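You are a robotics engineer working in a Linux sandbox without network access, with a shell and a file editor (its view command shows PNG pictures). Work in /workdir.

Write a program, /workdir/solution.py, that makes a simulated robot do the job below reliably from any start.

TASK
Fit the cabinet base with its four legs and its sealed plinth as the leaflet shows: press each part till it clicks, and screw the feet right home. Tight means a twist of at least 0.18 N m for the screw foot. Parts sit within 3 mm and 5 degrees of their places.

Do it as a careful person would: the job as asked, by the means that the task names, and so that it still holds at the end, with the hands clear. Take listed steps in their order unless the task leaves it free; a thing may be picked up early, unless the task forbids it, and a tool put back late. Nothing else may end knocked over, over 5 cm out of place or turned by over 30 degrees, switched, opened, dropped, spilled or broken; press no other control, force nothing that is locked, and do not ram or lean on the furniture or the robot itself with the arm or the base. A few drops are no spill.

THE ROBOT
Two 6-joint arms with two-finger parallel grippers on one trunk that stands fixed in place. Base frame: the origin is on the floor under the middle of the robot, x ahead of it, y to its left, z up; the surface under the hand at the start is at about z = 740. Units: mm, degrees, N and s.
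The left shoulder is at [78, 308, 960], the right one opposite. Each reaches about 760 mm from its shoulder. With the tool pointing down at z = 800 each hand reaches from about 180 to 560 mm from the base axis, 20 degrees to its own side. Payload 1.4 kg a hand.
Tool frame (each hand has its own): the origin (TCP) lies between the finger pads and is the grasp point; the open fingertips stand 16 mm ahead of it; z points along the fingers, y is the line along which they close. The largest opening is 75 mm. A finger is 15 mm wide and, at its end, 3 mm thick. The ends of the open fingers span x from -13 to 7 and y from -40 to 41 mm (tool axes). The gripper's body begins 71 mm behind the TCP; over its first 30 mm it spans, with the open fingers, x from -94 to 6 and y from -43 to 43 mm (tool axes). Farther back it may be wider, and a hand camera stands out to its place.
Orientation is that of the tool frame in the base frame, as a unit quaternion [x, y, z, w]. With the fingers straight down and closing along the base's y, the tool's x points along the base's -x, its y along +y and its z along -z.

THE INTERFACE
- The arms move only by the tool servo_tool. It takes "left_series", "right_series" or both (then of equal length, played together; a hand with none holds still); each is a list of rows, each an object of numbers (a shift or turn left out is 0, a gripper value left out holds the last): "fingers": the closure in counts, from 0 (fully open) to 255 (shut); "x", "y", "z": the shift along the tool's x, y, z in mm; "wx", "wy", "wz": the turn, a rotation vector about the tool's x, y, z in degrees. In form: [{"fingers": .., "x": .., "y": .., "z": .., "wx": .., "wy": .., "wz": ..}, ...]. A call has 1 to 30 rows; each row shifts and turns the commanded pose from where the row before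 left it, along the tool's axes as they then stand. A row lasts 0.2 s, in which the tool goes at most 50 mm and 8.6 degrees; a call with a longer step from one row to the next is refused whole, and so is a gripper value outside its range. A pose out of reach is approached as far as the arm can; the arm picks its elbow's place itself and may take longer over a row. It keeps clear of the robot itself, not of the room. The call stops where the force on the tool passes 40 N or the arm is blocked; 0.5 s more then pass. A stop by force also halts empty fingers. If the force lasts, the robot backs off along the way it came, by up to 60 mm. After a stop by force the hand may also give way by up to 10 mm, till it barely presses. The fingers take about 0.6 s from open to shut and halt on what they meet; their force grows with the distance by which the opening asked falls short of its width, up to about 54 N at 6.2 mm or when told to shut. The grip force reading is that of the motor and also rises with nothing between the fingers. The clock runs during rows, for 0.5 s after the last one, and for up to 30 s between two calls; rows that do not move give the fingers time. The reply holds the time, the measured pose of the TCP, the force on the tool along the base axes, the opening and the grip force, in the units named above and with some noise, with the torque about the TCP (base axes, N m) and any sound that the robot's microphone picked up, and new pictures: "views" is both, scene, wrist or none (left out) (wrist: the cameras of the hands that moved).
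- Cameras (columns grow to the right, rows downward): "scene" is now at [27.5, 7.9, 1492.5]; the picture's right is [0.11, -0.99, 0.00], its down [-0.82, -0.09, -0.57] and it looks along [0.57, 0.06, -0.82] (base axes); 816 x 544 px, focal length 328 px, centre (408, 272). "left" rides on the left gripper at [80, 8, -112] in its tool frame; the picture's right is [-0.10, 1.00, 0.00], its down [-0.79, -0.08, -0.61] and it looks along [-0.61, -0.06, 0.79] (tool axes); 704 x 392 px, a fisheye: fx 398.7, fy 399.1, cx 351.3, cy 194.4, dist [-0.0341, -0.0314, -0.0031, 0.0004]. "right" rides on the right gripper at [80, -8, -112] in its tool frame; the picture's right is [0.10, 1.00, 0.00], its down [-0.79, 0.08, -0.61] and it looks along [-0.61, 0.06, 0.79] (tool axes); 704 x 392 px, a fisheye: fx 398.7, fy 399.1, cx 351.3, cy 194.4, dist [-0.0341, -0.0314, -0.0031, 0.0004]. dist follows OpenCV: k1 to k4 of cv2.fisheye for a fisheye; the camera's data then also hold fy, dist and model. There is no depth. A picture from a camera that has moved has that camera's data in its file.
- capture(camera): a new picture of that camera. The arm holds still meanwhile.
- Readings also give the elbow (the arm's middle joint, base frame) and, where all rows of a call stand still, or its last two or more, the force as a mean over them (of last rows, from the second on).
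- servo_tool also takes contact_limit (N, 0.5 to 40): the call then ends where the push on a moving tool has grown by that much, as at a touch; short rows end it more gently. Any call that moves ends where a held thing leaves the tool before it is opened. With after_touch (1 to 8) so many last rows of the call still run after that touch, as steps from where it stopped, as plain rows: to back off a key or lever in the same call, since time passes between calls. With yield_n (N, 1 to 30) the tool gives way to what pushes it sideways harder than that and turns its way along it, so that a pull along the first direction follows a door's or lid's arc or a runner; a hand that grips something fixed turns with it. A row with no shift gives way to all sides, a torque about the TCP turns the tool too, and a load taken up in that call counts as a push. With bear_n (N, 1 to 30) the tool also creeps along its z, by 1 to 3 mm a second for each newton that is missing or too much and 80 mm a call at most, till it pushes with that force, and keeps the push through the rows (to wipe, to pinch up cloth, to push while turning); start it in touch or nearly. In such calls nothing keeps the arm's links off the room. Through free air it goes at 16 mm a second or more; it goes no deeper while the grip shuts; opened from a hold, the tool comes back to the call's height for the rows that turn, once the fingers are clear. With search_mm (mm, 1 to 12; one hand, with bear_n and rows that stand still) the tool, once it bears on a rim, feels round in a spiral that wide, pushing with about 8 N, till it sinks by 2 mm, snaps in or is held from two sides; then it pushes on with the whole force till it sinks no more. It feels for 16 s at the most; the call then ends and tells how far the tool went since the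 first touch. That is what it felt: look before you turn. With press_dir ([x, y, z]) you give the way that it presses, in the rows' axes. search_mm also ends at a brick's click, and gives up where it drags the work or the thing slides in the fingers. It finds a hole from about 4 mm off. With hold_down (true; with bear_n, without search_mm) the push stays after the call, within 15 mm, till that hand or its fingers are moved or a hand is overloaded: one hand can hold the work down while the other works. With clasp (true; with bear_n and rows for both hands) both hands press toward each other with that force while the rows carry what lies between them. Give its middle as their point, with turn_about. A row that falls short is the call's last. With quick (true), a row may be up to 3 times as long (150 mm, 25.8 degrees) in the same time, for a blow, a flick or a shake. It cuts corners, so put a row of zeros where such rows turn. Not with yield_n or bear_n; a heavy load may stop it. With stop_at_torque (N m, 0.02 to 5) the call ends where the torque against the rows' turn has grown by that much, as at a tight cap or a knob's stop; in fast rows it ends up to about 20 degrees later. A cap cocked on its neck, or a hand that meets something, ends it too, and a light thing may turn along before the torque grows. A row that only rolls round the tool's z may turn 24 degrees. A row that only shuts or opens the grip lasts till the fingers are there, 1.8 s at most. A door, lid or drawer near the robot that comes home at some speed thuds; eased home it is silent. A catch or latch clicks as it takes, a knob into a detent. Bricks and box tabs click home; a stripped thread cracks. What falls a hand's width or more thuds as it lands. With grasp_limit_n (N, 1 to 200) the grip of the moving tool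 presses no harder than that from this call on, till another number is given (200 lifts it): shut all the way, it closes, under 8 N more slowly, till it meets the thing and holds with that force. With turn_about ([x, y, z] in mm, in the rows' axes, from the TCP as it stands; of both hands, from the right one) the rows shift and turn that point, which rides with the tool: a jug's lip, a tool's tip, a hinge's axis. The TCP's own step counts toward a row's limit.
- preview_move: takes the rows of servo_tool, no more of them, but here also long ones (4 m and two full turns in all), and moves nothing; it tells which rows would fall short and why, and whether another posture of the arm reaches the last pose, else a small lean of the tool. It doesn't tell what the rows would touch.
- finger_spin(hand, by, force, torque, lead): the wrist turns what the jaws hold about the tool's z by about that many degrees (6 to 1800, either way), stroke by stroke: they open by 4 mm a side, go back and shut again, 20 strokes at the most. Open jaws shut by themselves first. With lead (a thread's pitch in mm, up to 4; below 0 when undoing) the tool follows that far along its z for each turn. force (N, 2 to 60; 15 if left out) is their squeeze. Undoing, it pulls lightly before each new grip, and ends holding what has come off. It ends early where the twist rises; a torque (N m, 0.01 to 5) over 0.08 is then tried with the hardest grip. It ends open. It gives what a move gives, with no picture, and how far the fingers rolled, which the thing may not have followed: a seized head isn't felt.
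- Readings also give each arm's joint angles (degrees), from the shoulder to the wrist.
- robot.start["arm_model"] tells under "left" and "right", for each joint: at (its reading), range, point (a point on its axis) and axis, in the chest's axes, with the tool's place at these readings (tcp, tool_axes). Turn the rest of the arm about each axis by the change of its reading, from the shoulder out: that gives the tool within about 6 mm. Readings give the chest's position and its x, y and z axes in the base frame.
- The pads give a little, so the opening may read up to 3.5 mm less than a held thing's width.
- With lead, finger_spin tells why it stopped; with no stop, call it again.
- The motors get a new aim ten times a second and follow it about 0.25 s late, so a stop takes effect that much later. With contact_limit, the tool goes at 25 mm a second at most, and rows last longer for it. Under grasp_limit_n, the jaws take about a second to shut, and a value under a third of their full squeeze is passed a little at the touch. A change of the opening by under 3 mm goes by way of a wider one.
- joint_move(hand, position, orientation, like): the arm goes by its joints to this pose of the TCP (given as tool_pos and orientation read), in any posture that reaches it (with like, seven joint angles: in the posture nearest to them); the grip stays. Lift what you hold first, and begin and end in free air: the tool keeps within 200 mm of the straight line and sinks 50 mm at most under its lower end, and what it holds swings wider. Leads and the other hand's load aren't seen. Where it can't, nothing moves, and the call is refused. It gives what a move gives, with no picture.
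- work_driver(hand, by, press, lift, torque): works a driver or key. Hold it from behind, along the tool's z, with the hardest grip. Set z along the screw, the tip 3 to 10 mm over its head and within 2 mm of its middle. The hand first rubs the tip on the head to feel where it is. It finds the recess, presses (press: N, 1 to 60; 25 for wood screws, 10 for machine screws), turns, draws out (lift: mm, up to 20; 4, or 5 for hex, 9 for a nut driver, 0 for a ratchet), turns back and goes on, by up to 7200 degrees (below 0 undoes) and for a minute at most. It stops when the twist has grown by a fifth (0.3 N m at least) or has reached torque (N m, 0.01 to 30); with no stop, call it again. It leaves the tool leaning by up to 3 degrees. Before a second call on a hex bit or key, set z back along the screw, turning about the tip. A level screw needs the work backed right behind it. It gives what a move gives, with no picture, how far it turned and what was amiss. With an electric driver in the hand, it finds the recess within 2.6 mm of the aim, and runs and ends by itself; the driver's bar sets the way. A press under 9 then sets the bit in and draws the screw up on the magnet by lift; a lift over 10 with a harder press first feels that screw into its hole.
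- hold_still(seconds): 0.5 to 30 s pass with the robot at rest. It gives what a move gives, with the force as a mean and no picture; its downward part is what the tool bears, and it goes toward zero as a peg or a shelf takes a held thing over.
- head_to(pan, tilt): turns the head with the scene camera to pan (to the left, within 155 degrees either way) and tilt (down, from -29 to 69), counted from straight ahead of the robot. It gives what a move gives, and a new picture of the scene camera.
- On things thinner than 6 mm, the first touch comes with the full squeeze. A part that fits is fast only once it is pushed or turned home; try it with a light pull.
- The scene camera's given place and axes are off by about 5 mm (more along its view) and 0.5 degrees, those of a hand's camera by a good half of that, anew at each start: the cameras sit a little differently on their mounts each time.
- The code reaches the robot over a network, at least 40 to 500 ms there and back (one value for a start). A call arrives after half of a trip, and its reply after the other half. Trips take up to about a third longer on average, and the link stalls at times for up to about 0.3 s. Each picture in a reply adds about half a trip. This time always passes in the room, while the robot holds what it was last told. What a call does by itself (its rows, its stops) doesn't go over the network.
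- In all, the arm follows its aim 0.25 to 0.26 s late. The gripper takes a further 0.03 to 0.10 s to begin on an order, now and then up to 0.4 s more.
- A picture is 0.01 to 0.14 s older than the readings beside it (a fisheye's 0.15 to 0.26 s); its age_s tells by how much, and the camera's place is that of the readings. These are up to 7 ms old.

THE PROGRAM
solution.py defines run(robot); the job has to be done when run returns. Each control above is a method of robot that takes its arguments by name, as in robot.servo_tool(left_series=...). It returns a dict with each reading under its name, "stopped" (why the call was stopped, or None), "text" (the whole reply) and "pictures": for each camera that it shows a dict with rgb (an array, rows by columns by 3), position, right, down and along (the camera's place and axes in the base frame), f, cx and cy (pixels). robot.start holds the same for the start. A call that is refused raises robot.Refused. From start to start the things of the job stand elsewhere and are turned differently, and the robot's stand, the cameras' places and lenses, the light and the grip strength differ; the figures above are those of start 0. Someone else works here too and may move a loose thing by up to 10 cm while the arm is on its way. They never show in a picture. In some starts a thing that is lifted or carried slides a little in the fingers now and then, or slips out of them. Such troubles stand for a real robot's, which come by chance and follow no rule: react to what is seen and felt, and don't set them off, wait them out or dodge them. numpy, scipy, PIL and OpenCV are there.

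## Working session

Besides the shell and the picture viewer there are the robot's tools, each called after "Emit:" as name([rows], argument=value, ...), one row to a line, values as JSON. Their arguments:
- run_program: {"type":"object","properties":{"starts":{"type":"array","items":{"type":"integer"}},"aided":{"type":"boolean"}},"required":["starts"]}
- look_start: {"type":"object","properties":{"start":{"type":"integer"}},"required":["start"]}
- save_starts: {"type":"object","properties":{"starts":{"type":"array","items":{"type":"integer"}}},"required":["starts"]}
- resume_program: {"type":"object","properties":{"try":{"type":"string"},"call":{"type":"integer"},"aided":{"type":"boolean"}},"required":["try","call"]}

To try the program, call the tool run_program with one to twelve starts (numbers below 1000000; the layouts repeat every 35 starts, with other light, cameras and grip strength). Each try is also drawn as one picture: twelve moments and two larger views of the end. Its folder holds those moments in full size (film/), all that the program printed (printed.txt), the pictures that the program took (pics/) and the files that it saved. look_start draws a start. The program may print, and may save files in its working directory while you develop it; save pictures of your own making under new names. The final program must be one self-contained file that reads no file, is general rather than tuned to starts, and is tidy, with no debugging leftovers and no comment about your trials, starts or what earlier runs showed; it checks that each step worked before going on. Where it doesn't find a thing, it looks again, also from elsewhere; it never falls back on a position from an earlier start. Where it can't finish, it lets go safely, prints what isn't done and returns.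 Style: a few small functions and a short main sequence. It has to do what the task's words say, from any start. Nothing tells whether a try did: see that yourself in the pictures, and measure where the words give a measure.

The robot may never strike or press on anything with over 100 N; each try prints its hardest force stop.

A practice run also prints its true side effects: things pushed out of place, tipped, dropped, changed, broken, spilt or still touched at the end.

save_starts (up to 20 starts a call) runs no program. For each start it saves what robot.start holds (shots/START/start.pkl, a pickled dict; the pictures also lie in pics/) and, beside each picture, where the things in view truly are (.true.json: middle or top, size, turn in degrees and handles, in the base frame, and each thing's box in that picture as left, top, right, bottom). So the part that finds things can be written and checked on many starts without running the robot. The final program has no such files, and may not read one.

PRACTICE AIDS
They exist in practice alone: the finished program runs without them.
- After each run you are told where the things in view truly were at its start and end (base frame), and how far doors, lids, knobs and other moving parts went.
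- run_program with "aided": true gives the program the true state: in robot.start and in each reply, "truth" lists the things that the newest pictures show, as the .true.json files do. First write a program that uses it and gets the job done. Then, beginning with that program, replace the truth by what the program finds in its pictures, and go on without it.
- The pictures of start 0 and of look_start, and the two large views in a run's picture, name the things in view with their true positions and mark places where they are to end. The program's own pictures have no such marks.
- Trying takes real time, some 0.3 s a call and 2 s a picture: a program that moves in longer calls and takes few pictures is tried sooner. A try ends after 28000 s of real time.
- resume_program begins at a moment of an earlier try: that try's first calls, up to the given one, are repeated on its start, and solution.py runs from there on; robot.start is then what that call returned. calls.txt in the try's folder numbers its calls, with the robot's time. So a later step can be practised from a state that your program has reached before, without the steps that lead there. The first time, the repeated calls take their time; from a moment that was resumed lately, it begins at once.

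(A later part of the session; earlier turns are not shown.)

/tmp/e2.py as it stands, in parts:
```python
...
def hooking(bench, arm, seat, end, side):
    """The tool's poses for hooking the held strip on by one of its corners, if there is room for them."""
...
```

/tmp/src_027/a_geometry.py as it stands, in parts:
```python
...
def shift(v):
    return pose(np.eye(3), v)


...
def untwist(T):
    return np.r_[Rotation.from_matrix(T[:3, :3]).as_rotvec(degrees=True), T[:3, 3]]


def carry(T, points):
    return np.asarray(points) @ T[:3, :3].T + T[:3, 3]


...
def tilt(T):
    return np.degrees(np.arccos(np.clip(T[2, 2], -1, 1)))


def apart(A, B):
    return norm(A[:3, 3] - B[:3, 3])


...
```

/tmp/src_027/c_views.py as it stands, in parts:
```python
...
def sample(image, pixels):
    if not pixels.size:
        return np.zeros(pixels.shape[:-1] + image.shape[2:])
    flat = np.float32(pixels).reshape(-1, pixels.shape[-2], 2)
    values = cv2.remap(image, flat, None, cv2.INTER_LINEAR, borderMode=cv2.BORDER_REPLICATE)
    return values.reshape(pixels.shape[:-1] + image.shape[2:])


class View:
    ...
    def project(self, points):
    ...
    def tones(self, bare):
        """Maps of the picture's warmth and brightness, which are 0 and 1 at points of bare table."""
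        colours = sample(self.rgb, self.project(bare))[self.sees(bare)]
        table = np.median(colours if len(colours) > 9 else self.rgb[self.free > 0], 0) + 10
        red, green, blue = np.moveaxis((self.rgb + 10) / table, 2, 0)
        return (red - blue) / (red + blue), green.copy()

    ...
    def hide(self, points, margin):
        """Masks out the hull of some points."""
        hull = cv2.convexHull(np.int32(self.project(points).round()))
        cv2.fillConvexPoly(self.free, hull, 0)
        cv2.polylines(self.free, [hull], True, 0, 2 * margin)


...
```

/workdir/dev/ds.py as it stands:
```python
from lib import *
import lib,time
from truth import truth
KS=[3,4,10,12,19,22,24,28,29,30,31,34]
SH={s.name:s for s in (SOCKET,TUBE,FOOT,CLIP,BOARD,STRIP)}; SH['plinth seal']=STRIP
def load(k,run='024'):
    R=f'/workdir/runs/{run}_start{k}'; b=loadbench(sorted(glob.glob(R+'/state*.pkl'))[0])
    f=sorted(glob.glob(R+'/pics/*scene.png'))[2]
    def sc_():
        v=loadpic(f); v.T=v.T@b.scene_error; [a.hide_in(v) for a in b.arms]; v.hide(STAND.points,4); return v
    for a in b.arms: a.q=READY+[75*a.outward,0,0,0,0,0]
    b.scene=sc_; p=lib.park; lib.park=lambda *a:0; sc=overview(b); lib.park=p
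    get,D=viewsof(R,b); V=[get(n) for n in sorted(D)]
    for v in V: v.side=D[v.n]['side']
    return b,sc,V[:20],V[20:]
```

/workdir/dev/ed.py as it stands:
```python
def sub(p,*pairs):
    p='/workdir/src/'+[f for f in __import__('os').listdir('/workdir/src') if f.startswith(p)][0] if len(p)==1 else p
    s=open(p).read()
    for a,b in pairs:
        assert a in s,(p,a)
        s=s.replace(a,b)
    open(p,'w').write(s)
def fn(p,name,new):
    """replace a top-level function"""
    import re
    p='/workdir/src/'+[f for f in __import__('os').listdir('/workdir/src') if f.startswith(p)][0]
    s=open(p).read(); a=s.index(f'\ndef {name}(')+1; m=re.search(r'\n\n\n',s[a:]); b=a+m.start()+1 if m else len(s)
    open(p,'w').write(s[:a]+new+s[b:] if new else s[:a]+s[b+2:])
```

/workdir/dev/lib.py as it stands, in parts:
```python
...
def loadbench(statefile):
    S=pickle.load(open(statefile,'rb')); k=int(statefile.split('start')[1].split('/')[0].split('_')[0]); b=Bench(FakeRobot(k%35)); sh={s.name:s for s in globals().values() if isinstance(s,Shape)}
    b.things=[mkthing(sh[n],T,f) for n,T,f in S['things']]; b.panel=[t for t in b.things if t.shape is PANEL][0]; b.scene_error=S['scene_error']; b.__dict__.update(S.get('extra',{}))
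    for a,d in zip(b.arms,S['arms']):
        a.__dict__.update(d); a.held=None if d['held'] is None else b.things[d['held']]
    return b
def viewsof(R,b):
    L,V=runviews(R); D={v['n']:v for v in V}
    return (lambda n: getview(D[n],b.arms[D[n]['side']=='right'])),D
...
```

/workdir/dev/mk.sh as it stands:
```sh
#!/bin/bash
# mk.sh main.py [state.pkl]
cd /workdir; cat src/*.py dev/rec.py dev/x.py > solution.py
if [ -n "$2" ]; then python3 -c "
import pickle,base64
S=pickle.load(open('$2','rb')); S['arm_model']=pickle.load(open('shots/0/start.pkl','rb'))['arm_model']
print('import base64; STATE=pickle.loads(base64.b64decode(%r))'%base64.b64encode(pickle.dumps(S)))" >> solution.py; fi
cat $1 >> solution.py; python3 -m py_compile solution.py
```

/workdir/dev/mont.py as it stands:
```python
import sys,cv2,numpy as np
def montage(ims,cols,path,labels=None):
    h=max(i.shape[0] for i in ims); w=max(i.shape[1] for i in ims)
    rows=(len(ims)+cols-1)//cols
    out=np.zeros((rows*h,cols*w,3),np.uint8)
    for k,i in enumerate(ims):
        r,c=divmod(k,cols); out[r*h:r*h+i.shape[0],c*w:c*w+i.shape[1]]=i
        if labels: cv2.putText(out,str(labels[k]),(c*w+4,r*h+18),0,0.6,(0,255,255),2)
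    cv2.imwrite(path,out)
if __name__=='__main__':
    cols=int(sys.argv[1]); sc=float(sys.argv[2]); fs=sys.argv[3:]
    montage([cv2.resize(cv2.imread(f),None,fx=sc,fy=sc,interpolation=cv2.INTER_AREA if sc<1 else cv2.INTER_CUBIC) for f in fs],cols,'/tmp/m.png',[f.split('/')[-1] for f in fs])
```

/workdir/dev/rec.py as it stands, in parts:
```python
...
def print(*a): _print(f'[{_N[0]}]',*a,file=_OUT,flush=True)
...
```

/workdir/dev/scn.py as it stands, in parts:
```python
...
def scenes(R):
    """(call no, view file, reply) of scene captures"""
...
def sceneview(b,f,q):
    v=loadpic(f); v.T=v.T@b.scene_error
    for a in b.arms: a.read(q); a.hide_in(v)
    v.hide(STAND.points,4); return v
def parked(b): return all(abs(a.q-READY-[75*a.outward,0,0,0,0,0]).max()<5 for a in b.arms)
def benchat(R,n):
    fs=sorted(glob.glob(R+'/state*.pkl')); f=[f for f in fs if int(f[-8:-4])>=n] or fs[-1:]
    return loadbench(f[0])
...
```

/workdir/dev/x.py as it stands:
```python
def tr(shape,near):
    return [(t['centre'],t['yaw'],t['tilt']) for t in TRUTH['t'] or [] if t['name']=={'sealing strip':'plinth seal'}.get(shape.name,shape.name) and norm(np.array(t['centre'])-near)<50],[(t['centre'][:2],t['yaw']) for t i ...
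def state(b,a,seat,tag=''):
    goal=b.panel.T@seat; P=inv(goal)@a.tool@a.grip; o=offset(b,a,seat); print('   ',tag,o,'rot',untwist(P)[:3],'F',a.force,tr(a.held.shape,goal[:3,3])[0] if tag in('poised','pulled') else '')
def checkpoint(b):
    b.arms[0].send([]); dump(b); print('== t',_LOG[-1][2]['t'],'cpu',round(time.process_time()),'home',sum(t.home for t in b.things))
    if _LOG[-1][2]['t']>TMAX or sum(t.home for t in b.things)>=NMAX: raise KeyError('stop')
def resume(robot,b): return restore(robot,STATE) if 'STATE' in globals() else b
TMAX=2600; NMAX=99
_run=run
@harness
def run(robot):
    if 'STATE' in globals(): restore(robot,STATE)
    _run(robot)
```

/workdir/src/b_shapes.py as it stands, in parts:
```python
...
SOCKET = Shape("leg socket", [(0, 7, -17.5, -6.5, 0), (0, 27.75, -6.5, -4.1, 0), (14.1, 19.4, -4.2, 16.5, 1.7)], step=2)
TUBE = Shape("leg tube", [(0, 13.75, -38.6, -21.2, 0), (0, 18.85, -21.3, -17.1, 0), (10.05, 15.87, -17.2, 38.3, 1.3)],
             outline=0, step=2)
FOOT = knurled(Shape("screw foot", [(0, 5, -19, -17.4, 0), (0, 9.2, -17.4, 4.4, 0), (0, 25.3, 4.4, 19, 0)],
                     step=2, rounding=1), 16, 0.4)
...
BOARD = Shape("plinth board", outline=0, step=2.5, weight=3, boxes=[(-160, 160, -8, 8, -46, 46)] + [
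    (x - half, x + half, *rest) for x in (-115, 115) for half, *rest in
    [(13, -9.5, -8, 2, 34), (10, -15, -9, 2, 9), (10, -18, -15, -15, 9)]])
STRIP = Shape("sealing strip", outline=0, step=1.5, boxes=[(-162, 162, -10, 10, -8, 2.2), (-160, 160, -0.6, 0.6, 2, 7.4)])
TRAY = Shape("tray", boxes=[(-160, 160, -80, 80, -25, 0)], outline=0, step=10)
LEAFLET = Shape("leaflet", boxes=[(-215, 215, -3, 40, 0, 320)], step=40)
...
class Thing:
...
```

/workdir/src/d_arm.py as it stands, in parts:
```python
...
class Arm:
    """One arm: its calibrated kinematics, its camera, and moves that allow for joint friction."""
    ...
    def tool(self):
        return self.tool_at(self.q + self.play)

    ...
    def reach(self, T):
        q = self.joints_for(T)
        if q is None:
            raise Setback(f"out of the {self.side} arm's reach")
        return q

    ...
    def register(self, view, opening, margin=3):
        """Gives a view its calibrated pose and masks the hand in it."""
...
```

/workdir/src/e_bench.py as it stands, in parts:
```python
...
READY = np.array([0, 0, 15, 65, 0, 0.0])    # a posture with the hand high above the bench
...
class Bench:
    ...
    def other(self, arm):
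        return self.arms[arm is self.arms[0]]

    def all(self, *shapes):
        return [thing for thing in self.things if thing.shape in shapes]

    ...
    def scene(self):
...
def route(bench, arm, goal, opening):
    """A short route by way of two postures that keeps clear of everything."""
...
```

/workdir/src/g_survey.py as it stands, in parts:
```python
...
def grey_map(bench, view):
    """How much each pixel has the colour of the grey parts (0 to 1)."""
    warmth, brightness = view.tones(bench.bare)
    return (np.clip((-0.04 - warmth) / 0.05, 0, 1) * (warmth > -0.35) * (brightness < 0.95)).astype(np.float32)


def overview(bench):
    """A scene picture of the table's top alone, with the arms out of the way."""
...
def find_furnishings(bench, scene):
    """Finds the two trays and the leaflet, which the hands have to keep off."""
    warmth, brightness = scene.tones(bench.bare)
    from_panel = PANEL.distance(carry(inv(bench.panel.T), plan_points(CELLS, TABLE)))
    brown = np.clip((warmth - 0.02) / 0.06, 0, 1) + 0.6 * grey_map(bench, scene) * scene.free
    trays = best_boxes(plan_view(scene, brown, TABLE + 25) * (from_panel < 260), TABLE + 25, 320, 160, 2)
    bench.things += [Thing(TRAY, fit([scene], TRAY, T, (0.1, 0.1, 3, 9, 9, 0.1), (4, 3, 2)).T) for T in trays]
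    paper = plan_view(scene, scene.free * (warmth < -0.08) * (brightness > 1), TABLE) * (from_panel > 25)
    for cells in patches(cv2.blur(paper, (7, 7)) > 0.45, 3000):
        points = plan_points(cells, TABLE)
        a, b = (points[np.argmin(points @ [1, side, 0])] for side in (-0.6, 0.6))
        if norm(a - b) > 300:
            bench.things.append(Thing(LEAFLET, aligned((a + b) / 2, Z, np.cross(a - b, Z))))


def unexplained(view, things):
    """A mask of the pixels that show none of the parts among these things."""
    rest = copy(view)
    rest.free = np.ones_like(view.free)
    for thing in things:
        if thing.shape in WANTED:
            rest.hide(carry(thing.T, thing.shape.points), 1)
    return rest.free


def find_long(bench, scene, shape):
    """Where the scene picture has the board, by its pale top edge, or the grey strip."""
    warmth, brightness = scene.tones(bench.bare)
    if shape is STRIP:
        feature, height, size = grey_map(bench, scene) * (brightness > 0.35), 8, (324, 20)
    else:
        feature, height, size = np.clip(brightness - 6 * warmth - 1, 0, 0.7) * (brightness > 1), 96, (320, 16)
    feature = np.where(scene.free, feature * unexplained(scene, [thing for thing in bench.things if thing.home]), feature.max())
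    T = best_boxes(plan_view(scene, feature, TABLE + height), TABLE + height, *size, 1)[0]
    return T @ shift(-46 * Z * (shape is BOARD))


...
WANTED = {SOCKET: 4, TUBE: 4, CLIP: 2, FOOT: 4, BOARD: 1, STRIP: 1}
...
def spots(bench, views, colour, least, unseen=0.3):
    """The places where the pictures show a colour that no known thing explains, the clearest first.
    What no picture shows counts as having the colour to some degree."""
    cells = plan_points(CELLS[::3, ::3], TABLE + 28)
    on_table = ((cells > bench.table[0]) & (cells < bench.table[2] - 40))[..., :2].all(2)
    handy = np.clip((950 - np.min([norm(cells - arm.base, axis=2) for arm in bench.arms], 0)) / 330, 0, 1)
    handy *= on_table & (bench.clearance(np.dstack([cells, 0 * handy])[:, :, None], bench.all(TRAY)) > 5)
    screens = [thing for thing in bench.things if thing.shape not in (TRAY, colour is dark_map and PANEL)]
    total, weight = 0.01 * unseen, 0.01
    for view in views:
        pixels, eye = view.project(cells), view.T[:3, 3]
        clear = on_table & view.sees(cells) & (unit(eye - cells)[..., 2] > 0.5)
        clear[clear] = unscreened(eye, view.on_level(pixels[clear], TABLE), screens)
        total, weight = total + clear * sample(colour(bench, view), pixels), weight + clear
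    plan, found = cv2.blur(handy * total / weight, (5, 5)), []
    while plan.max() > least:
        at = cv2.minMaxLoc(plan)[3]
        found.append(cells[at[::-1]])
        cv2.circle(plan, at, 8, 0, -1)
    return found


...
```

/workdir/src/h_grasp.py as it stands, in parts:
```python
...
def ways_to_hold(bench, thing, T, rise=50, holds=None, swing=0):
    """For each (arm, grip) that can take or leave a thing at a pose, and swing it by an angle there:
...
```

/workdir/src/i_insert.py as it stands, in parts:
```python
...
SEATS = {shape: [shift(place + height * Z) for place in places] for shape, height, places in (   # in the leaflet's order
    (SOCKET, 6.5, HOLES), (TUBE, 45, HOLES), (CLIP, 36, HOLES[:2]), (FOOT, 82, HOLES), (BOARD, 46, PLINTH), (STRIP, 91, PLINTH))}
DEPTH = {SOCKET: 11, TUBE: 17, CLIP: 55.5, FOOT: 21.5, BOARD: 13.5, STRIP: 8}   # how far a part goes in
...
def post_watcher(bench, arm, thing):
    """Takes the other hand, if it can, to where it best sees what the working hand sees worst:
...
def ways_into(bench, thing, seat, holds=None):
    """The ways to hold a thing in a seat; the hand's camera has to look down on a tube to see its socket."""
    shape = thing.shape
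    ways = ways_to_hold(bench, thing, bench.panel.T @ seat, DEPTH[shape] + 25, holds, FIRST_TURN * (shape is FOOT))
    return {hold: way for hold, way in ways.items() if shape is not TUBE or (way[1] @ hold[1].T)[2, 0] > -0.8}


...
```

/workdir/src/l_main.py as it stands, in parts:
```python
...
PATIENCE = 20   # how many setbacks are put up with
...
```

```bash
cd /workdir/dev && (timeout 550 python3 t41.py 3 4 10 12 19 22 2>&1 | sed 's/ [stcf]0\.[0-9]*\(\/[0-9]*\)\?x\?//g' | cut -c1-220) & (cd /workdir/dev; timeout 550 python3 dry.py 3 20 2>&1 | cut -c1-200 | tail -30); wait
```

```text
Traceback (most recent call last):
  File "/workdir/dev/t41.py", line 11, in <module>
    lib.print=pr; lib.overview=lambda b:v; survey(b); bad=[]
                                           ~~~~~~^^^
  File "/workdir/src/g_survey.py", line 330, in survey
    search(bench, scene, views, lambda: suspects(bench, [scene], 0.55, 0.3), 0.57)
    ~~~~~~^^^^^^^^^^^^^^^^^^^^^^^^^^^^^^^^^^^^^^^^^^^^^^^^^^^^^^^^^^^^^^^^^^^^^^^^
  File "/workdir/src/g_survey.py", line 322, in search
    refine_long(bench, scene, views, thing)
    ~~~~~~~~~~~^^^^^^^^^^^^^^^^^^^^^^^^^^^^
  File "/workdir/src/g_survey.py", line 271, in refine_long
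    print('hooks', [round(hooks_shown([scene, *views], some[0], bench.things), 2) for some in poses])  #DBG
    ~~~~~^^^^^^^^^^^^^^^^^^^^^^^^^^^^^^^^^^^^^^^^^^^^^^^^^^^^^^^^^^^^^^^^^^^^^^^^^^^^^^^^^^^^^^^^^^^^
  File "/workdir/dev/t41.py", line 10, in pr
    else: out.append(f'{a[1][-5:]}{a[2]}{a[3][2:].round()}')
                                   ~^^^
IndexError: tuple index out of range
Setback: the right arm was x
9 ['run', 'work', 'fit_next', 'put_in', 'insert', 'enter', 'poise', 'hop', 'follow']
Setback: the right arm was x
9 ['run', 'work', 'fit_next', 'put_in', 'insert', 'enter', 'poise', 'hop', 'follow']
regrip 42 448 left 100 56 [280.  580.  764.3] 113
regrip 8 232 left 70 38 [420.   450.   758.77] 27
stroke right 252.5 165.00000000000003
stroke right 242.5 165.00000000000003
stroke left 240.0 180.0
stroke left 230.0 180.0
watch 115 [-60.73  18.65  11.85  16.11  19.57 -76.56] 1000000 [  65.26 -253.92  141.33]
watch 92 [ 37.3  -19.18  48.09  20.29 -20.65 -55.55] 458856 [ 235.83 -136.78  149.26]
The legs and the plinth are fitted.
628 calls 1456.4 s
```

```bash
cd /workdir/dev && sed -i "s/        else: out.append(f'{a\[1\]\[-5:\]}/        elif a[0]=='long': out.append(f'{a[1][-5:]}/" t41.py && cat > t63.py <<'EOF'
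from scn import *
import lib,time
lib.travel=lambda b,a,q,o=None: (route(b,a,q,75),setattr(a,'q',q))
for k in map(int,sys.argv[1:]):
    R=f'/workdir/runs/027_start{k}'; b=loadbench(sorted(glob.glob(R+'/state*.pkl'))[-1]); get,D=viewsof(R,b)
    V={s:get(next(n for n in D if D[n]['side']==s)) for s in('left','right')}
    def look(a): v=copy(V[a.side]); v.free=np.ones_like(v.free); v.free[:3]=v.free[-3:]=0; v.free[:,:3]=v.free[:,-3:]=0; v.q=a.q; return a.register(v,a.width)
    Arm.look=look
    b.things=[t for t in b.things if t.shape not in(BOARD,STRIP)]
    for shape in BOARD,STRIP:
        t=Thing(shape,b.panel.T@SEATS[shape][0]); b.things.append(t); W=ways_into(b,t,SEATS[shape][0])
        for side in 'right','left':
            for a in b.arms: a.q=READY+[75*a.outward,0,0,0,0,0]; a.held=None; a.watching=False; a.width=75
            ws=[w for w in W.items() if w[0][0].side==side]
            if not ws: print(k,shape.name,side,'no way'); continue
            (arm,g),(c,same)=min(ws,key=lambda w:w[1][0]); arm.held,arm.grip,arm.width=t,inv(g.T),g.width
            arm.q=arm.reach(shift((DEPTH[shape]+25)*Z)@same@g.T); t.T=arm.tool@arm.grip; out=[]
            lib.print=lambda *a: out.append((a[1],a[3],a[4].round())); t0=time.time(); post_watcher(b,arm,t)
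            print(k,shape.name[:6],side,round(c),g.T[0,3].round(),b.other(arm).watching,len(out),out[-1:],round(time.time()-t0,1),[bool(hooking(b,arm,inv(b.panel.T)@same,e,s)) for e in(1,-1) for s in(1,-1)] if shape is STRIP else '')
        t.T,t.seat,t.home=b.panel.T@SEATS[shape][0],SEATS[shape][0],True
        for a in b.arms: a.held=None
EOF
(timeout 550 python3 t41.py 3 4 10 12 19 22 2>&1 | sed 's/ [stcf]0\.[0-9]*\(\/[0-9]*\)\?x\?//g' | cut -c1-220) & (timeout 550 python3 t63.py 23 34 1 3 28 19 25 2>&1 | cut -c1-200 | tail -30); wait
```

```text
23 plinth right 14 -0.0 True 1 [(28, 930499, array([217., 114., 178.]))] 1.7 
23 plinth left 15 0.0 True 1 [(14, 901750, array([-222.,  110.,  177.]))] 1.9 
23 sealin right 14 -0.0 True 1 [(34, 462620, array([217., 114., 178.]))] 1.6 [True, True, True, True]
23 sealin left 16 -2.0 True 1 [(30, 481842, array([ 222., -110.,  177.]))] 1.6 [True, True, True, True]
34 plinth right 18 2.0 True 1 [(82, 839710, array([-270., -176.,  194.]))] 1.8 
34 plinth left 38 -46.0 True 1 [(162, 960195, array([ 195., -116.,  185.]))] 2.8 
34 sealin right 18 -2.0 True 1 [(87, 455401, array([237., 135., 149.]))] 1.4 [False, False, True, True]
34 sealin left 78 -47.0 True 1 [(202, 655403, array([ 162., -170.,  150.]))] 2.4 [True, True, True, True]
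1 plinth right 16 0.0 True 1 [(56, 826778, array([-272., -175.,  195.]))] 1.8 
1 plinth left 21 -4.0 True 1 [(88, 871368, array([ 214., -153.,  241.]))] 2.3 
1 sealin right 17 -0.0 True 1 [(62, 379014, array([149., 142., 178.]))] 1.6 [True, False, True, True]
1 sealin left 30 -43.0 True 1 [(118, 454679, array([ 243., -132.,  149.]))] 2.0 [True, True, True, True]
3 plinth right 14 0.0 True 1 [(60, 788540, array([-279., -169.,  195.]))] 1.7 
3 plinth left 21 -4.0 True 1 [(84, 879755, array([ 208., -157.,  241.]))] 2.3 
3 sealin right 15 -0.0 True 1 [(64, 408356, array([245.,  86., 178.]))] 1.4 [True, True, True, True]
3 sealin left 29 -43.0 True 1 [(125, 458070, array([ 236., -137.,  149.]))] 2.1 [False, True, True, True]
28 plinth right 14 2.0 True 1 [(50, 807087, array([ 277., -170.,  195.]))] 1.6 
28 plinth left 27 6.0 True 1 [(25, 443261, array([216., 224., 176.]))] 1.6 
28 sealin right 15 -2.0 True 1 [(56, 222612, array([-277.,  170.,  195.]))] 1.3 [True, True, True, True]
28 sealin left 47 -83.0 True 1 [(28, 413564, array([ 158., -182.,  135.]))] 1.3 [True, False, True, True]
19 plinth right 22 4.0 True 1 [(105, 910097, array([-155., -224.,  195.]))] 2.0 
19 plinth left 29 -6.0 True 1 [(141, 943162, array([ 293., -123.,  103.]))] 2.4 
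19 sealin right 36 -43.0 True 1 [(124, 452525, array([232., 139., 150.]))] 1.8 [True, False, True, True]
19 sealin left 32 3.0 True 1 [(127, 750612, array([-161.,  140.,  178.]))] 1.7 [True, True, True, False]
25 plinth right 27 -6.0 True 1 [(27, 392148, array([-218.,  223.,  177.]))] 1.8 
25 plinth left 15 -2.0 True 1 [(47, 812848, array([-276., -171.,  195.]))] 1.4 
25 sealin right 40 -83.0 True 1 [(30, 359582, array([158., 182., 135.]))] 1.3 [False, True, True, True]
25 sealin left 15 -2.0 True 1 [(55, 223615, array([-276., -171.,  195.]))] 1.4 [True, True, True, True]
3 46 board0.65[-178.  382. -461.  792.] strip0.64[  1. 341. 361. 748.] BAD [] MISSED []
4 49 board0.7[  11.  402. -642.  785.] strip0.53[ -1. 358. 304. 748.] BAD [] MISSED []
10 111 board0.74[-180.  356. -462.  792.] strip0.62[ 20. 414. 386. 749.] BAD [] MISSED [('leg socket', [201.0, -216.0, 758.0], 16)]
12 118 board0.67[ 163.  372. -447.  792.] strip0.5[ -7. 374. 407. 752.] BAD [] MISSED [('leg socket', [396.0, 372.0, 768.0], 91)]
19 38 board0.75[ 160.  450. -463.  792.] strip0.6[  1. 399. 405. 747.] BAD [] MISSED []
22 136 board0.7[ 169.  423. -506.  790.] strip0.6[  1. 381. 311. 749.] BAD [] MISSED []
```

```bash
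cd /workdir/dev && cat > t64.py <<'EOF'
from scn import *
R='/workdir/runs/027_start31'
import lib
for n,f,r,q in scenes(R)[-3:]:
    b=benchat(R,n); v=sceneview(b,f,q); b.scene=lambda: v; lib.park=lambda *a:0; sc=overview(b)
    print(n,parked(b),untwist(find_long(b,sc,STRIP)),[(t['centre'],t['yaw']) for t in r['truth'] if 'seal' in t['name']],[t.at for t in b.all(TRAY)])
EOF
python3 t64.py; cat > m5.py <<'EOF'
TMAX=1500; PATIENCE=6
SEATS[SOCKET]=SEATS[SOCKET][:2]; SEATS[TUBE]=SEATS[TUBE][:2]; SEATS[FOOT]=[]
_choose=choose
def choose(bench,shape):
    n=len(SEATS[shape])-sum(t.seat is not None for t in bench.all(shape))
    loose=sorted([t for t in bench.all(shape) if t.seat is None],key=lambda t:(tilt(t.T)>10,-len(ways_to_hold(bench,t,t.T))))[n:]
    for t in loose: t.seat=np.eye(4)
    try: return _choose(bench,shape)
    finally:
        for t in loose: t.seat=None
EOF
cd /workdir; dev/mk.sh dev/m5.py
```

```text
958 True [   0.      0.    -88.5   754.75 -101.99  748.  ] [] [array([364.02, 282.56, 765.  ]), array([ 454.87, -284.72,  765.  ])]
982 True [   0.      0.    -88.5   754.75 -101.99  748.  ] [] [array([364.02, 282.56, 765.  ]), array([ 454.87, -284.72,  765.  ])]
983 True [   0.      0.    -88.5   754.75 -101.99  748.  ] [] [array([364.02, 282.56, 765.  ]), array([ 454.87, -284.72,  765.  ])]
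```

```bash
cd /workdir/dev && cat >> t64.py <<'EOF'
w,br=sc.tones(b.bare); feat=grey_map(b,sc)*(br>.35)
im=np.ascontiguousarray(sc.raw[...,::-1]); T=find_long(b,sc,STRIP)
for p in sc.project(carry(T,STRIP.points[::3])): cv2.circle(im,tuple(map(int,p)),0,(0,0,255),-1)
f2=np.where(sc.free,feat*unexplained(sc,[t for t in b.things if t.home]),.5)
o=np.vstack([im[130:420,130:730],cv2.cvtColor(np.uint8(f2*255),cv2.COLOR_GRAY2BGR)[130:420,130:730]])
cv2.imwrite('/tmp/m.png',cv2.resize(o,None,fx=1.7,fy=1.7))
EOF
python3 t64.py >/dev/null; grep "pick sealing\|long seal\|Setback" ../runs/027_start31/log.txt | tail -14 | cut -c1-170
```

```text
[902] long sealing strip 0.01 [  0.    0.   13.3 459.9 106.4 746.9]
[903] Setback: no sealing strip is to be seen
[918] long sealing strip 0.07 [  0.   -0.1  10.5 432.2 103.5 751.3]
[928] long sealing strip 0.02 [ -0.    0.1  15.8 460.  102.6 747.3]
[929] Setback: no sealing strip is to be seen
[943] long sealing strip 0.02 [  0.    0.1  12.2 436.9 101.9 748.5]
[953] long sealing strip 0.04 [ -0.    0.   10.2 437.2  97.9 750.5]
[954] Setback: no sealing strip is to be seen
[968] long sealing strip 0.01 [ -0.    0.2   9.6 463.3 107.1 740.4]
[978] long sealing strip 0.03 [  0.   -0.   18.9 460.3 103.5 751.3]
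[979] Setback: no sealing strip is to be seen
[993] long sealing strip 0.06 [  0.   -0.1  10.3 459.6 106.7 755.7]
[1003] long sealing strip 0.04 [ -0.   -0.   11.  434.7  98.7 751.1]
[1004] Setback: no sealing strip is to be seen
```

View /tmp/m.png

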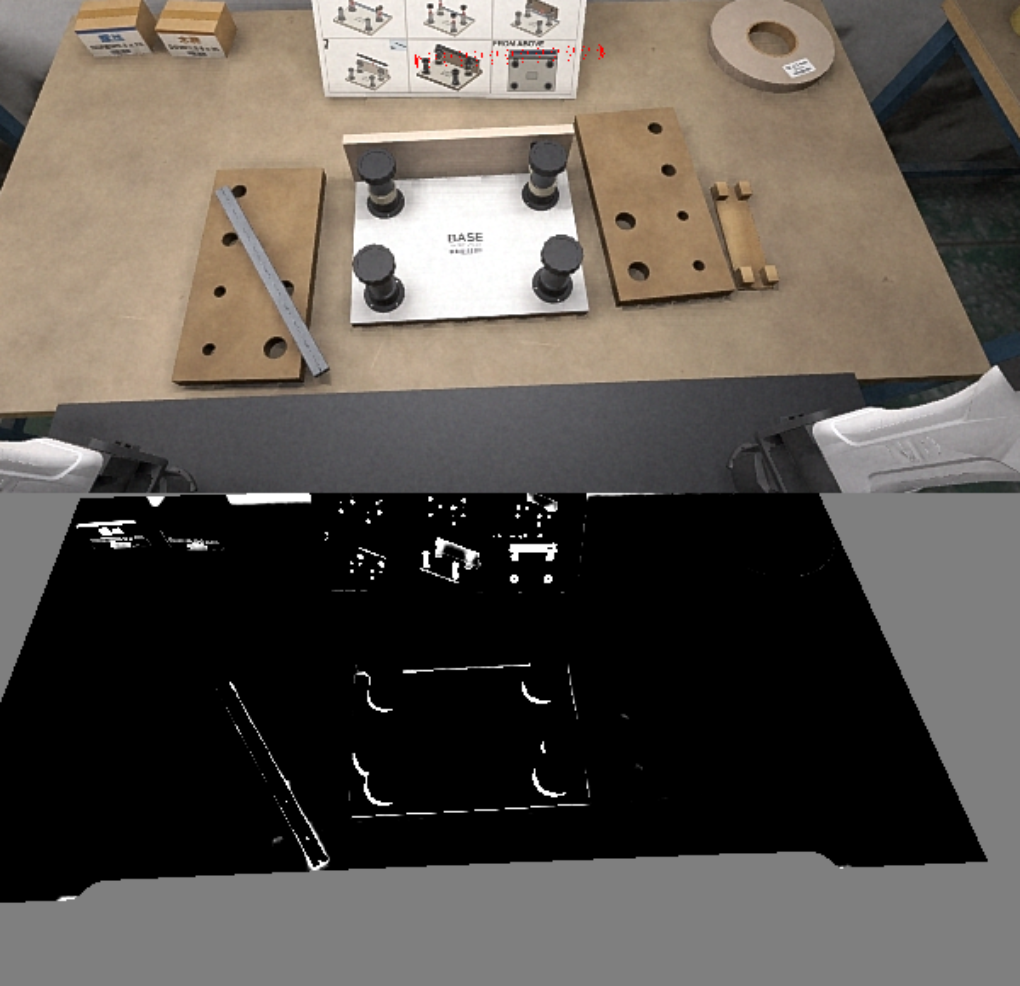

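```bash
cd /workdir/dev && cat > t65.py <<'EOF'
from scn import *
import lib
lib.park=lambda *a:0
for R in sorted(glob.glob('/workdir/runs/02[67]_start*')):
    try: S=scenes(R); b=loadbench(sorted(glob.glob(R+'/state*.pkl'))[0])
    except Exception as e: continue
    n,f,r,q=S[2]; v=sceneview(b,f,q); b.scene=lambda: v; sc=overview(b); w,br=sc.tones(b.bare)
    if not b.all(STRIP): print(R[-11:],'none'); continue
    P=sc.project(carry(b.all(STRIP)[0].T,np.array(list(product(range(-150,151,10),(-5,0,5),(2,))))))
    s=sc.project(carry(b.panel.T,np.array(list(product(range(-140,141,10),(124,),(0,))))))
    print(R[-11:],np.percentile(sample(w,P),(15,50,85)),np.percentile(sample(br,P),(15,50,85)),'stripe',np.median(sample(w,s)).round(2),'panel',sample(w,sc.project(carry(b.panel.T,[[50,50,0]]))),sample(br,sc.project(carry(b.panel.T,[[50,50,0]]))),round(apart(find_long(b,sc,STRIP),b.all(STRIP)[0].T)))
R='/workdir/runs/027_start31'; n,f,r,q=scenes(R)[-1]; b=benchat(R,n); v=sceneview(b,f,q); b.scene=lambda: v; sc=overview(b); w,br=sc.tones(b.bare)
P=np.linspace([225,200],[315,360],10)/1.7+130; print(sample(w,P),sample(br,P))
EOF
python3 t65.py
```

```text
/026_start0 [-0.17 -0.16 -0.15] [0.8  0.87 0.93] stripe -0.5 panel [-0.16] [1.79] 6
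026_start10 [-0.17 -0.16 -0.15] [0.4 0.9 1. ] stripe -0.5 panel [-0.1] [1.76] 4
026_start12 [-0.17 -0.16 -0.14] [0.45 0.92 1.07] stripe -0.47 panel [-0.18] [1.71] 7
026_start13 [-0.18 -0.17 -0.17] [0.82 0.96 1.01] stripe -0.54 panel [-0.15] [2.02] 7
026_start20 [-0.17 -0.17 -0.14] [0.78 0.9  1.  ] stripe -0.51 panel [-0.15] [1.74] 6
026_start22 [-0.18 -0.17 -0.14] [0.96 0.99 1.1 ] stripe -0.52 panel [-0.12] [1.81] 7
026_start25 [-0.18 -0.14 -0.07] [0.8  0.94 1.01] stripe -0.52 panel [-0.13] [1.85] 10
026_start28 [-0.18 -0.15 -0.08] [0.73 0.94 1.03] stripe -0.51 panel [-0.13] [1.79] 14
026_start29 [-0.17 -0.17 -0.15] [0.83 0.95 1.02] stripe -0.5 panel [-0.16] [1.85] 8
/026_start4 [-0.17 -0.17 -0.12] [0.5  0.89 1.02] stripe -0.51 panel [-0.16] [1.69] 22
/026_start6 [-0.17 -0.16 -0.1 ] [0.8  0.85 0.99] stripe -0.49 panel [-0.14] [1.86] 7
/026_start9 [-0.16 -0.16 -0.11] [0.78 0.87 1.04] stripe -0.51 panel [-0.18] [1.74] 6
/027_start1 [-0.17 -0.16 -0.16] [0.68 0.9  0.99] stripe -0.5 panel [-0.18] [1.72] 3
027_start19 [-0.18 -0.17 -0.15] [0.79 0.93 1.  ] stripe -0.51 panel [-0.14] [1.85] 6
027_start21 [-0.16 -0.16 -0.11] [0.83 0.92 1.  ] stripe -0.47 panel [-0.11] [1.65] 9
027_start23 [-0.17 -0.14 -0.03] [0.92 1.01 1.06] stripe -0.48 panel [-0.16] [1.86] 12
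027_start25 [-0.18 -0.16 -0.1 ] [0.8  0.9  0.99] stripe -0.52 panel [-0.13] [1.85] 7
027_start27 [-0.18 -0.15 -0.05] [0.93 1.07 1.1 ] stripe -0.53 panel [-0.13] [1.85] 12
027_start28 [-0.17 -0.16 -0.11] [0.77 0.88 1.  ] stripe -0.51 panel [-0.13] [1.79] 9
027_start29 [-0.17 -0.17 -0.14] [0.88 0.94 1.02] stripe -0.5 panel [-0.16] [1.85] 7
/027_start3 [-0.16 -0.11 -0.03] [0.94 1.03 1.08] stripe -0.48 panel [-0.13] [1.71] 52
027_start30 [-0.17 -0.15 -0.06] [0.84 0.93 0.96] stripe -0.52 panel [-0.13] [1.9] 9
027_start31 [-0.17 -0.16 -0.13] [0.77 0.92 1.03] stripe -0.5 panel [-0.15] [1.71] 6
027_start34 [-0.17 -0.16 -0.13] [0.54 0.78 0.93] stripe -0.5 panel [-0.13] [1.9] 4
[-0.18 -0.18 -0.18 -0.18 -0.18 -0.18 -0.18 -0.18 -0.18 -0.17] [1.08 1.11 1.13 1.1  1.04 1.11 0.98 1.03 0.97 1.  ]
```

```bash
cd /workdir/dev && python3 - <<'EOF'
from ed import *
sub('g',("(brightness < 0.95)).astype","(brightness < 1.3)).astype"),
("0.6 * grey_map(bench, scene) * scene.free","0.6 * grey_map(bench, scene) * (brightness < 0.95) * scene.free"),
('''show none of the parts among these things."""''','''show none of these things."""'''),
('''        if thing.shape in WANTED:
            rest.hide(carry(thing.T, thing.shape.points), 1)
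    return rest.free''','''        rest.hide(carry(thing.T, thing.shape.points), 1)
    return rest.free'''),
("    feature = np.where(scene.free, feature * unexplained(scene, [thing for thing in bench.things if thing.home]), feature.max())",
"    known = [thing for thing in bench.things if thing.home] + bench.all(LEAFLET) * (shape is STRIP)\n    feature = np.where(scene.free, feature * unexplained(scene, known), feature.max())"),
('''    for view in views:
        view.colour = (2 * colour(bench, view) - 1) * view.free * unexplained(view, screens)''',
'''    parts = [thing for thing in screens if thing.shape in WANTED]
    for view in views:
        view.colour = (2 * colour(bench, view) - 1) * view.free * unexplained(view, parts)'''))
EOF
python3 t65.py | awk '{print $1,$NF}' | tr '\n' ';'; python3 t64.py | cut -c1-100
(timeout 550 python3 t41.py 3 4 19 24 2>&1 | sed 's/ [stcf]0\.[0-9]*\(\/[0-9]*\)\?x\?//g' | cut -c1-220) & (timeout 550 python3 t41.py 28 29 30 31 34 2>&1 | sed 's/ [stcf]0\.[0-9]*\(\/[0-9]*\)\?x\?//g' | cut -c1-220); wait
```

```text
/026_start0 7;026_start10 1;026_start12 5;026_start13 3;026_start20 3;026_start22 4;026_start25 10;026_start28 13;026_start29 7;/026_start4 12;/026_start6 6;/026_start9 6;/027_start1 0;027_start19 2;027_start21 5;027_start23 8;027_start25 7;027_start27 9;027_start28 8;027_start29 3;/027_start3 12;027_start30 9;027_start31 5;027_start34 7;[-0.18 ];958 True [  0.     0.    31.5  365.71 273.61 748.  ] [] [array([364.02, 282.56, 765.  ]), array([ 45
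982 True [  0.     0.    31.5  365.71 273.61 748.  ] [] [array([364.02, 282.56, 765.  ]), array([ 45
983 True [  0.     0.    31.5  365.71 273.61 748.  ] [] [array([364.02, 282.56, 765.  ]), array([ 45
3 42 board0.65[-178.  382. -461.  792.] strip0.61[  1. 339. 361. 748.] BAD [] MISSED []
4 44 board0.7[  11.  402. -642.  785.] strip0.52[ -1. 356. 303. 746.] BAD [] MISSED []
19 37 board0.75[ 160.  450. -463.  792.] strip0.6[  1. 399. 405. 747.] BAD [] MISSED []
24 34 board0.67[ 171.  315. -480.  790.] strip0.61[  9. 436. 400. 748.] BAD [] MISSED []
28 102 board0.78[ 175.  461. -411.  792.] strip0.47[ -1. 420. 410. 746.] BAD [] MISSED []
29 32 board0.73[ -13.  506. -514.  784.] strip0.69[ 11. 470. 454. 749.] BAD [] MISSED []
30 45 board0.63[-180.  440. -664.  790.] strip0.52[  4. 421. 247. 761.] BAD [('leg socket', array([ 1., -2.,  0.]), 21, 27, -4.0)] MISSED [('leg tube', [554.0, -735.0, 779.0], 0)]
31 42 board0.7[  -4.  429. -488.  786.] strip0.67[ -0. 385. 413. 748.] BAD [] MISSED []
34 43 board0.71[ 178.  360. -554.  791.] strip0.5[ 12. 385. 357. 747.] BAD [] MISSED []
```

```bash
cd /workdir; dev/mk.sh dev/m5.py
```

```text
(no output)
```

Emit:
run_program(starts=[23,21,28,34], aided=true)

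```text
start 23: the program ran to its end; ended at 730 s after 360 calls; force stops 0; side effects: none; picture: runs/028_start23/film.png
truly, at the start (base frame, mm): cabinet base panel middle [422.0, -43.0, 749.0], turned 90.0 degrees; plinth clip middle [512.0, 184.0, 773.0], turned 80.0 degrees; plinth clip middle [568.0, -281.0, 773.0], turned 114.0 degrees; plinth board middle [444.0, -446.0, 792.0], turned -177.0 degrees; leg socket middle [398.0, 173.0, 771.0], turned 102.0 degrees; leg tube middle [325.0, 180.0, 786.0], turned -90.0 degrees; screw foot middle [468.0, 459.0, 759.0], turned 123.0 degrees; leg socket middle [473.0, -547.0, 757.0], turned -77.0 degrees; leg tube middle [368.0, -279.0, 786.0], turned -89.0 degrees; screw foot middle [374.0, -575.0, 759.0], turned 126.0 degrees; leg socket middle [573.0, 333.0, 758.0], turned 73.0 degrees; leg tube middle [651.0, -18.0, 779.0], turned -113.0 degrees; screw foot middle [623.0, 242.0, 760.0], turned 140.0 degrees; leg socket middle [449.0, -363.0, 771.0], turned -89.0 degrees; leg tube middle [448.0, -278.0, 786.0], turned -89.0 degrees; screw foot middle [609.0, -361.0, 762.0], turned -89.0 degrees
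truly, at the end (base frame, mm): cabinet base panel middle [422.0, -44.0, 749.0], turned 90.0 degrees; plinth clip middle [369.0, 72.0, 794.0], turned 89.0 degrees; plinth clip middle [367.0, -158.0, 794.0], turned 89.0 degrees; plinth board middle [333.0, -43.0, 804.0], turned 89.0 degrees; leg socket middle [378.0, 72.0, 765.0], turned 87.0 degrees; leg tube middle [378.0, 72.0, 803.0], turned -106.0 degrees; screw foot middle [468.0, 459.0, 759.0], turned 123.0 degrees; leg socket middle [376.0, -158.0, 765.0], turned -32.0 degrees; leg tube middle [376.0, -158.0, 803.0], turned -60.0 degrees; screw foot middle [374.0, -575.0, 759.0], turned 126.0 degrees; leg socket middle [567.0, 355.0, 757.0], turned 79.0 degrees; leg tube middle [651.0, -18.0, 779.0], turned -113.0 degrees; screw foot middle [623.0, 242.0, 760.0], turned 140.0 degrees; leg socket middle [449.0, -363.0, 771.0], turned -89.0 degrees; leg tube middle [448.0, -278.0, 786.0], turned -89.0 degrees; screw foot middle [609.0, -361.0, 762.0], turned -89.0 degrees

start 21: the program ran to its end; ended at 1052 s after 556 calls; force stops 0; side effects: none; picture: runs/028_start21/film.png
truly, at the start (base frame, mm): cabinet base panel middle [397.0, -66.0, 749.0], turned -91.0 degrees; plinth clip middle [428.0, 177.0, 773.0], turned 79.0 degrees; plinth clip middle [499.0, -286.0, 773.0], turned 121.0 degrees; plinth board middle [416.0, -550.0, 786.0], turned 2.0 degrees; leg socket middle [456.0, 367.0, 758.0], turned -121.0 degrees; leg tube middle [241.0, 176.0, 786.0], turned -91.0 degrees; screw foot middle [587.0, 231.0, 759.0], turned 70.0 degrees; leg socket middle [251.0, -460.0, 757.0], turned -46.0 degrees; leg tube middle [275.0, -280.0, 786.0], turned -90.0 degrees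; screw foot middle [435.0, -365.0, 762.0], turned -90.0 degrees; leg socket middle [285.0, 348.0, 757.0], turned -176.0 degrees; leg tube middle [321.0, 174.0, 786.0], turned -91.0 degrees; screw foot middle [593.0, 32.0, 759.0], turned -25.0 degrees; leg socket middle [355.0, -365.0, 771.0], turned -90.0 degrees; leg tube middle [355.0, -280.0, 786.0], turned -90.0 degrees; screw foot middle [603.0, -93.0, 759.0], turned -52.0 degrees
truly, at the end (base frame, mm): cabinet base panel middle [397.0, -66.0, 749.0], turned -91.0 degrees; plinth clip middle [452.0, 48.0, 794.0], turned -91.0 degrees; plinth clip middle [449.0, -182.0, 794.0], turned -91.0 degrees; plinth board middle [485.0, -67.0, 804.0], turned -91.0 degrees; leg socket middle [444.0, 49.0, 765.0], turned -152.0 degrees; leg tube middle [440.0, -181.0, 803.0], turned -167.0 degrees; screw foot middle [587.0, 231.0, 759.0], turned 70.0 degrees; leg socket middle [440.0, -181.0, 765.0], turned -32.0 degrees; leg tube middle [275.0, -280.0, 786.0], turned -90.0 degrees; screw foot middle [435.0, -365.0, 762.0], turned -90.0 degrees; leg socket middle [285.0, 348.0, 757.0], turned -176.0 degrees; leg tube middle [444.0, 49.0, 803.0], turned -92.0 degrees; screw foot middle [593.0, 32.0, 759.0], turned -25.0 degrees; leg socket middle [355.0, -365.0, 771.0], turned -90.0 degrees; leg tube middle [355.0, -280.0, 786.0], turned -90.0 degrees; screw foot middle [603.0, -93.0, 759.0], turned -52.0 degrees

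start 28: the program ran to its end; ended at 879 s after 434 calls; force stops 0; side effects: none; picture: runs/028_start28/film.png
truly, at the start (base frame, mm): cabinet base panel middle [463.0, -6.0, 749.0], turned -180.0 degrees; plinth clip middle [534.0, 227.0, 773.0], turned 57.0 degrees; plinth clip middle [496.0, -204.0, 773.0], turned -103.0 degrees; plinth board middle [472.0, -405.0, 792.0], turned 175.0 degrees; leg socket middle [312.0, 380.0, 758.0], turned -16.0 degrees; leg tube middle [385.0, 146.0, 769.0], turned -170.0 degrees; screw foot middle [470.0, 309.0, 762.0], turned -92.0 degrees; leg socket middle [434.0, -500.0, 757.0], turned 79.0 degrees; leg tube middle [293.0, -198.0, 786.0], turned -91.0 degrees; screw foot middle [683.0, -331.0, 759.0], turned -171.0 degrees; leg socket middle [573.0, 372.0, 758.0], turned 145.0 degrees; leg tube middle [462.0, 521.0, 779.0], turned 159.0 degrees; screw foot middle [679.0, 267.0, 759.0], turned -95.0 degrees; leg socket middle [372.0, -283.0, 771.0], turned -91.0 degrees; leg tube middle [373.0, -198.0, 786.0], turned -91.0 degrees; screw foot middle [532.0, -285.0, 762.0], turned -91.0 degrees
truly, at the end (base frame, mm): cabinet base panel middle [457.0, -5.0, 749.0], turned 179.0 degrees; plinth clip middle [341.0, -58.0, 794.0], turned 180.0 degrees; plinth clip middle [571.0, -60.0, 794.0], turned -180.0 degrees; plinth board middle [456.0, -94.0, 804.0], turned 179.0 degrees; leg socket middle [316.0, 404.0, 757.0], turned -22.0 degrees; leg tube middle [381.0, 149.0, 769.0], turned -173.0 degrees; screw foot middle [470.0, 309.0, 762.0], turned -92.0 degrees; leg socket middle [571.0, -51.0, 765.0], turned 124.0 degrees; leg tube middle [341.0, -49.0, 803.0], turned -76.0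 degrees; screw foot middle [683.0, -331.0, 759.0], turned -171.0 degrees; leg socket middle [573.0, 383.0, 757.0], turned 144.0 degrees; leg tube middle [462.0, 521.0, 779.0], turned 159.0 degrees; screw foot middle [679.0, 267.0, 759.0], turned -95.0 degrees; leg socket middle [341.0, -49.0, 765.0], turned -46.0 degrees; leg tube middle [571.0, -51.0, 803.0], turned -76.0 degrees; screw foot middle [532.0, -285.0, 762.0], turned -91.0 degrees

start 34: the program ran to its end; ended at 758 s after 385 calls; force stops 0; side effects: pl seal is still touched; picture: runs/028_start34/film.png
truly, at the start (base frame, mm): cabinet base panel middle [385.0, -101.0, 749.0], turned -91.0 degrees; plinth clip middle [440.0, 139.0, 773.0], turned 81.0 degrees; plinth clip middle [454.0, -337.0, 773.0], turned -103.0 degrees; plinth board middle [364.0, -552.0, 792.0], turned 178.0 degrees; leg socket middle [299.0, 343.0, 768.0], turned 73.0 degrees; leg tube middle [253.0, 130.0, 786.0], turned -89.0 degrees; screw foot middle [411.0, 219.0, 762.0], turned -89.0 degrees; leg socket middle [231.0, -269.0, 768.0], turned 138.0 degrees; leg tube middle [598.0, -145.0, 779.0], turned 34.0 degrees; screw foot middle [410.0, -416.0, 762.0], turned -91.0 degrees; leg socket middle [445.0, 395.0, 758.0], turned -135.0 degrees; leg tube middle [600.0, 178.0, 758.0], turned 118.0 degrees; screw foot middle [635.0, 127.0, 759.0], turned -171.0 degrees; leg socket middle [330.0, -415.0, 771.0], turned -91.0 degrees; leg tube middle [331.0, -330.0, 786.0], turned -91.0 degrees; screw foot middle [581.0, -386.0, 759.0], turned 86.0 degrees
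truly, at the end (base frame, mm): cabinet base panel middle [385.0, -101.0, 749.0], turned -91.0 degrees; plinth clip middle [440.0, 14.0, 794.0], turned -90.0 degrees; plinth clip middle [437.0, -217.0, 794.0], turned -91.0 degrees; plinth board middle [474.0, -102.0, 804.0], turned -91.0 degrees; leg socket middle [483.0, 78.0, 999.0], turned -30.0 degrees; leg tube middle [432.0, 14.0, 803.0], turned -105.0 degrees; screw foot middle [411.0, 219.0, 762.0], turned -89.0 degrees; leg socket middle [231.0, -269.0, 768.0], turned 138.0 degrees; leg tube middle [598.0, -145.0, 779.0], turned 34.0 degrees; screw foot middle [410.0, -416.0, 762.0], turned -91.0 degrees; leg socket middle [432.0, 14.0, 765.0], turned 164.0 degrees; leg tube middle [600.0, 178.0, 758.0], turned 118.0 degrees; screw foot middle [635.0, 127.0, 759.0], turned -171.0 degrees; leg socket middle [428.0, -216.0, 765.0], turned -47.0 degrees; leg tube middle [428.0, -216.0, 803.0], turned -62.0 degrees; screw foot middle [581.0, -386.0, 759.0], turned 86.0 degrees
```

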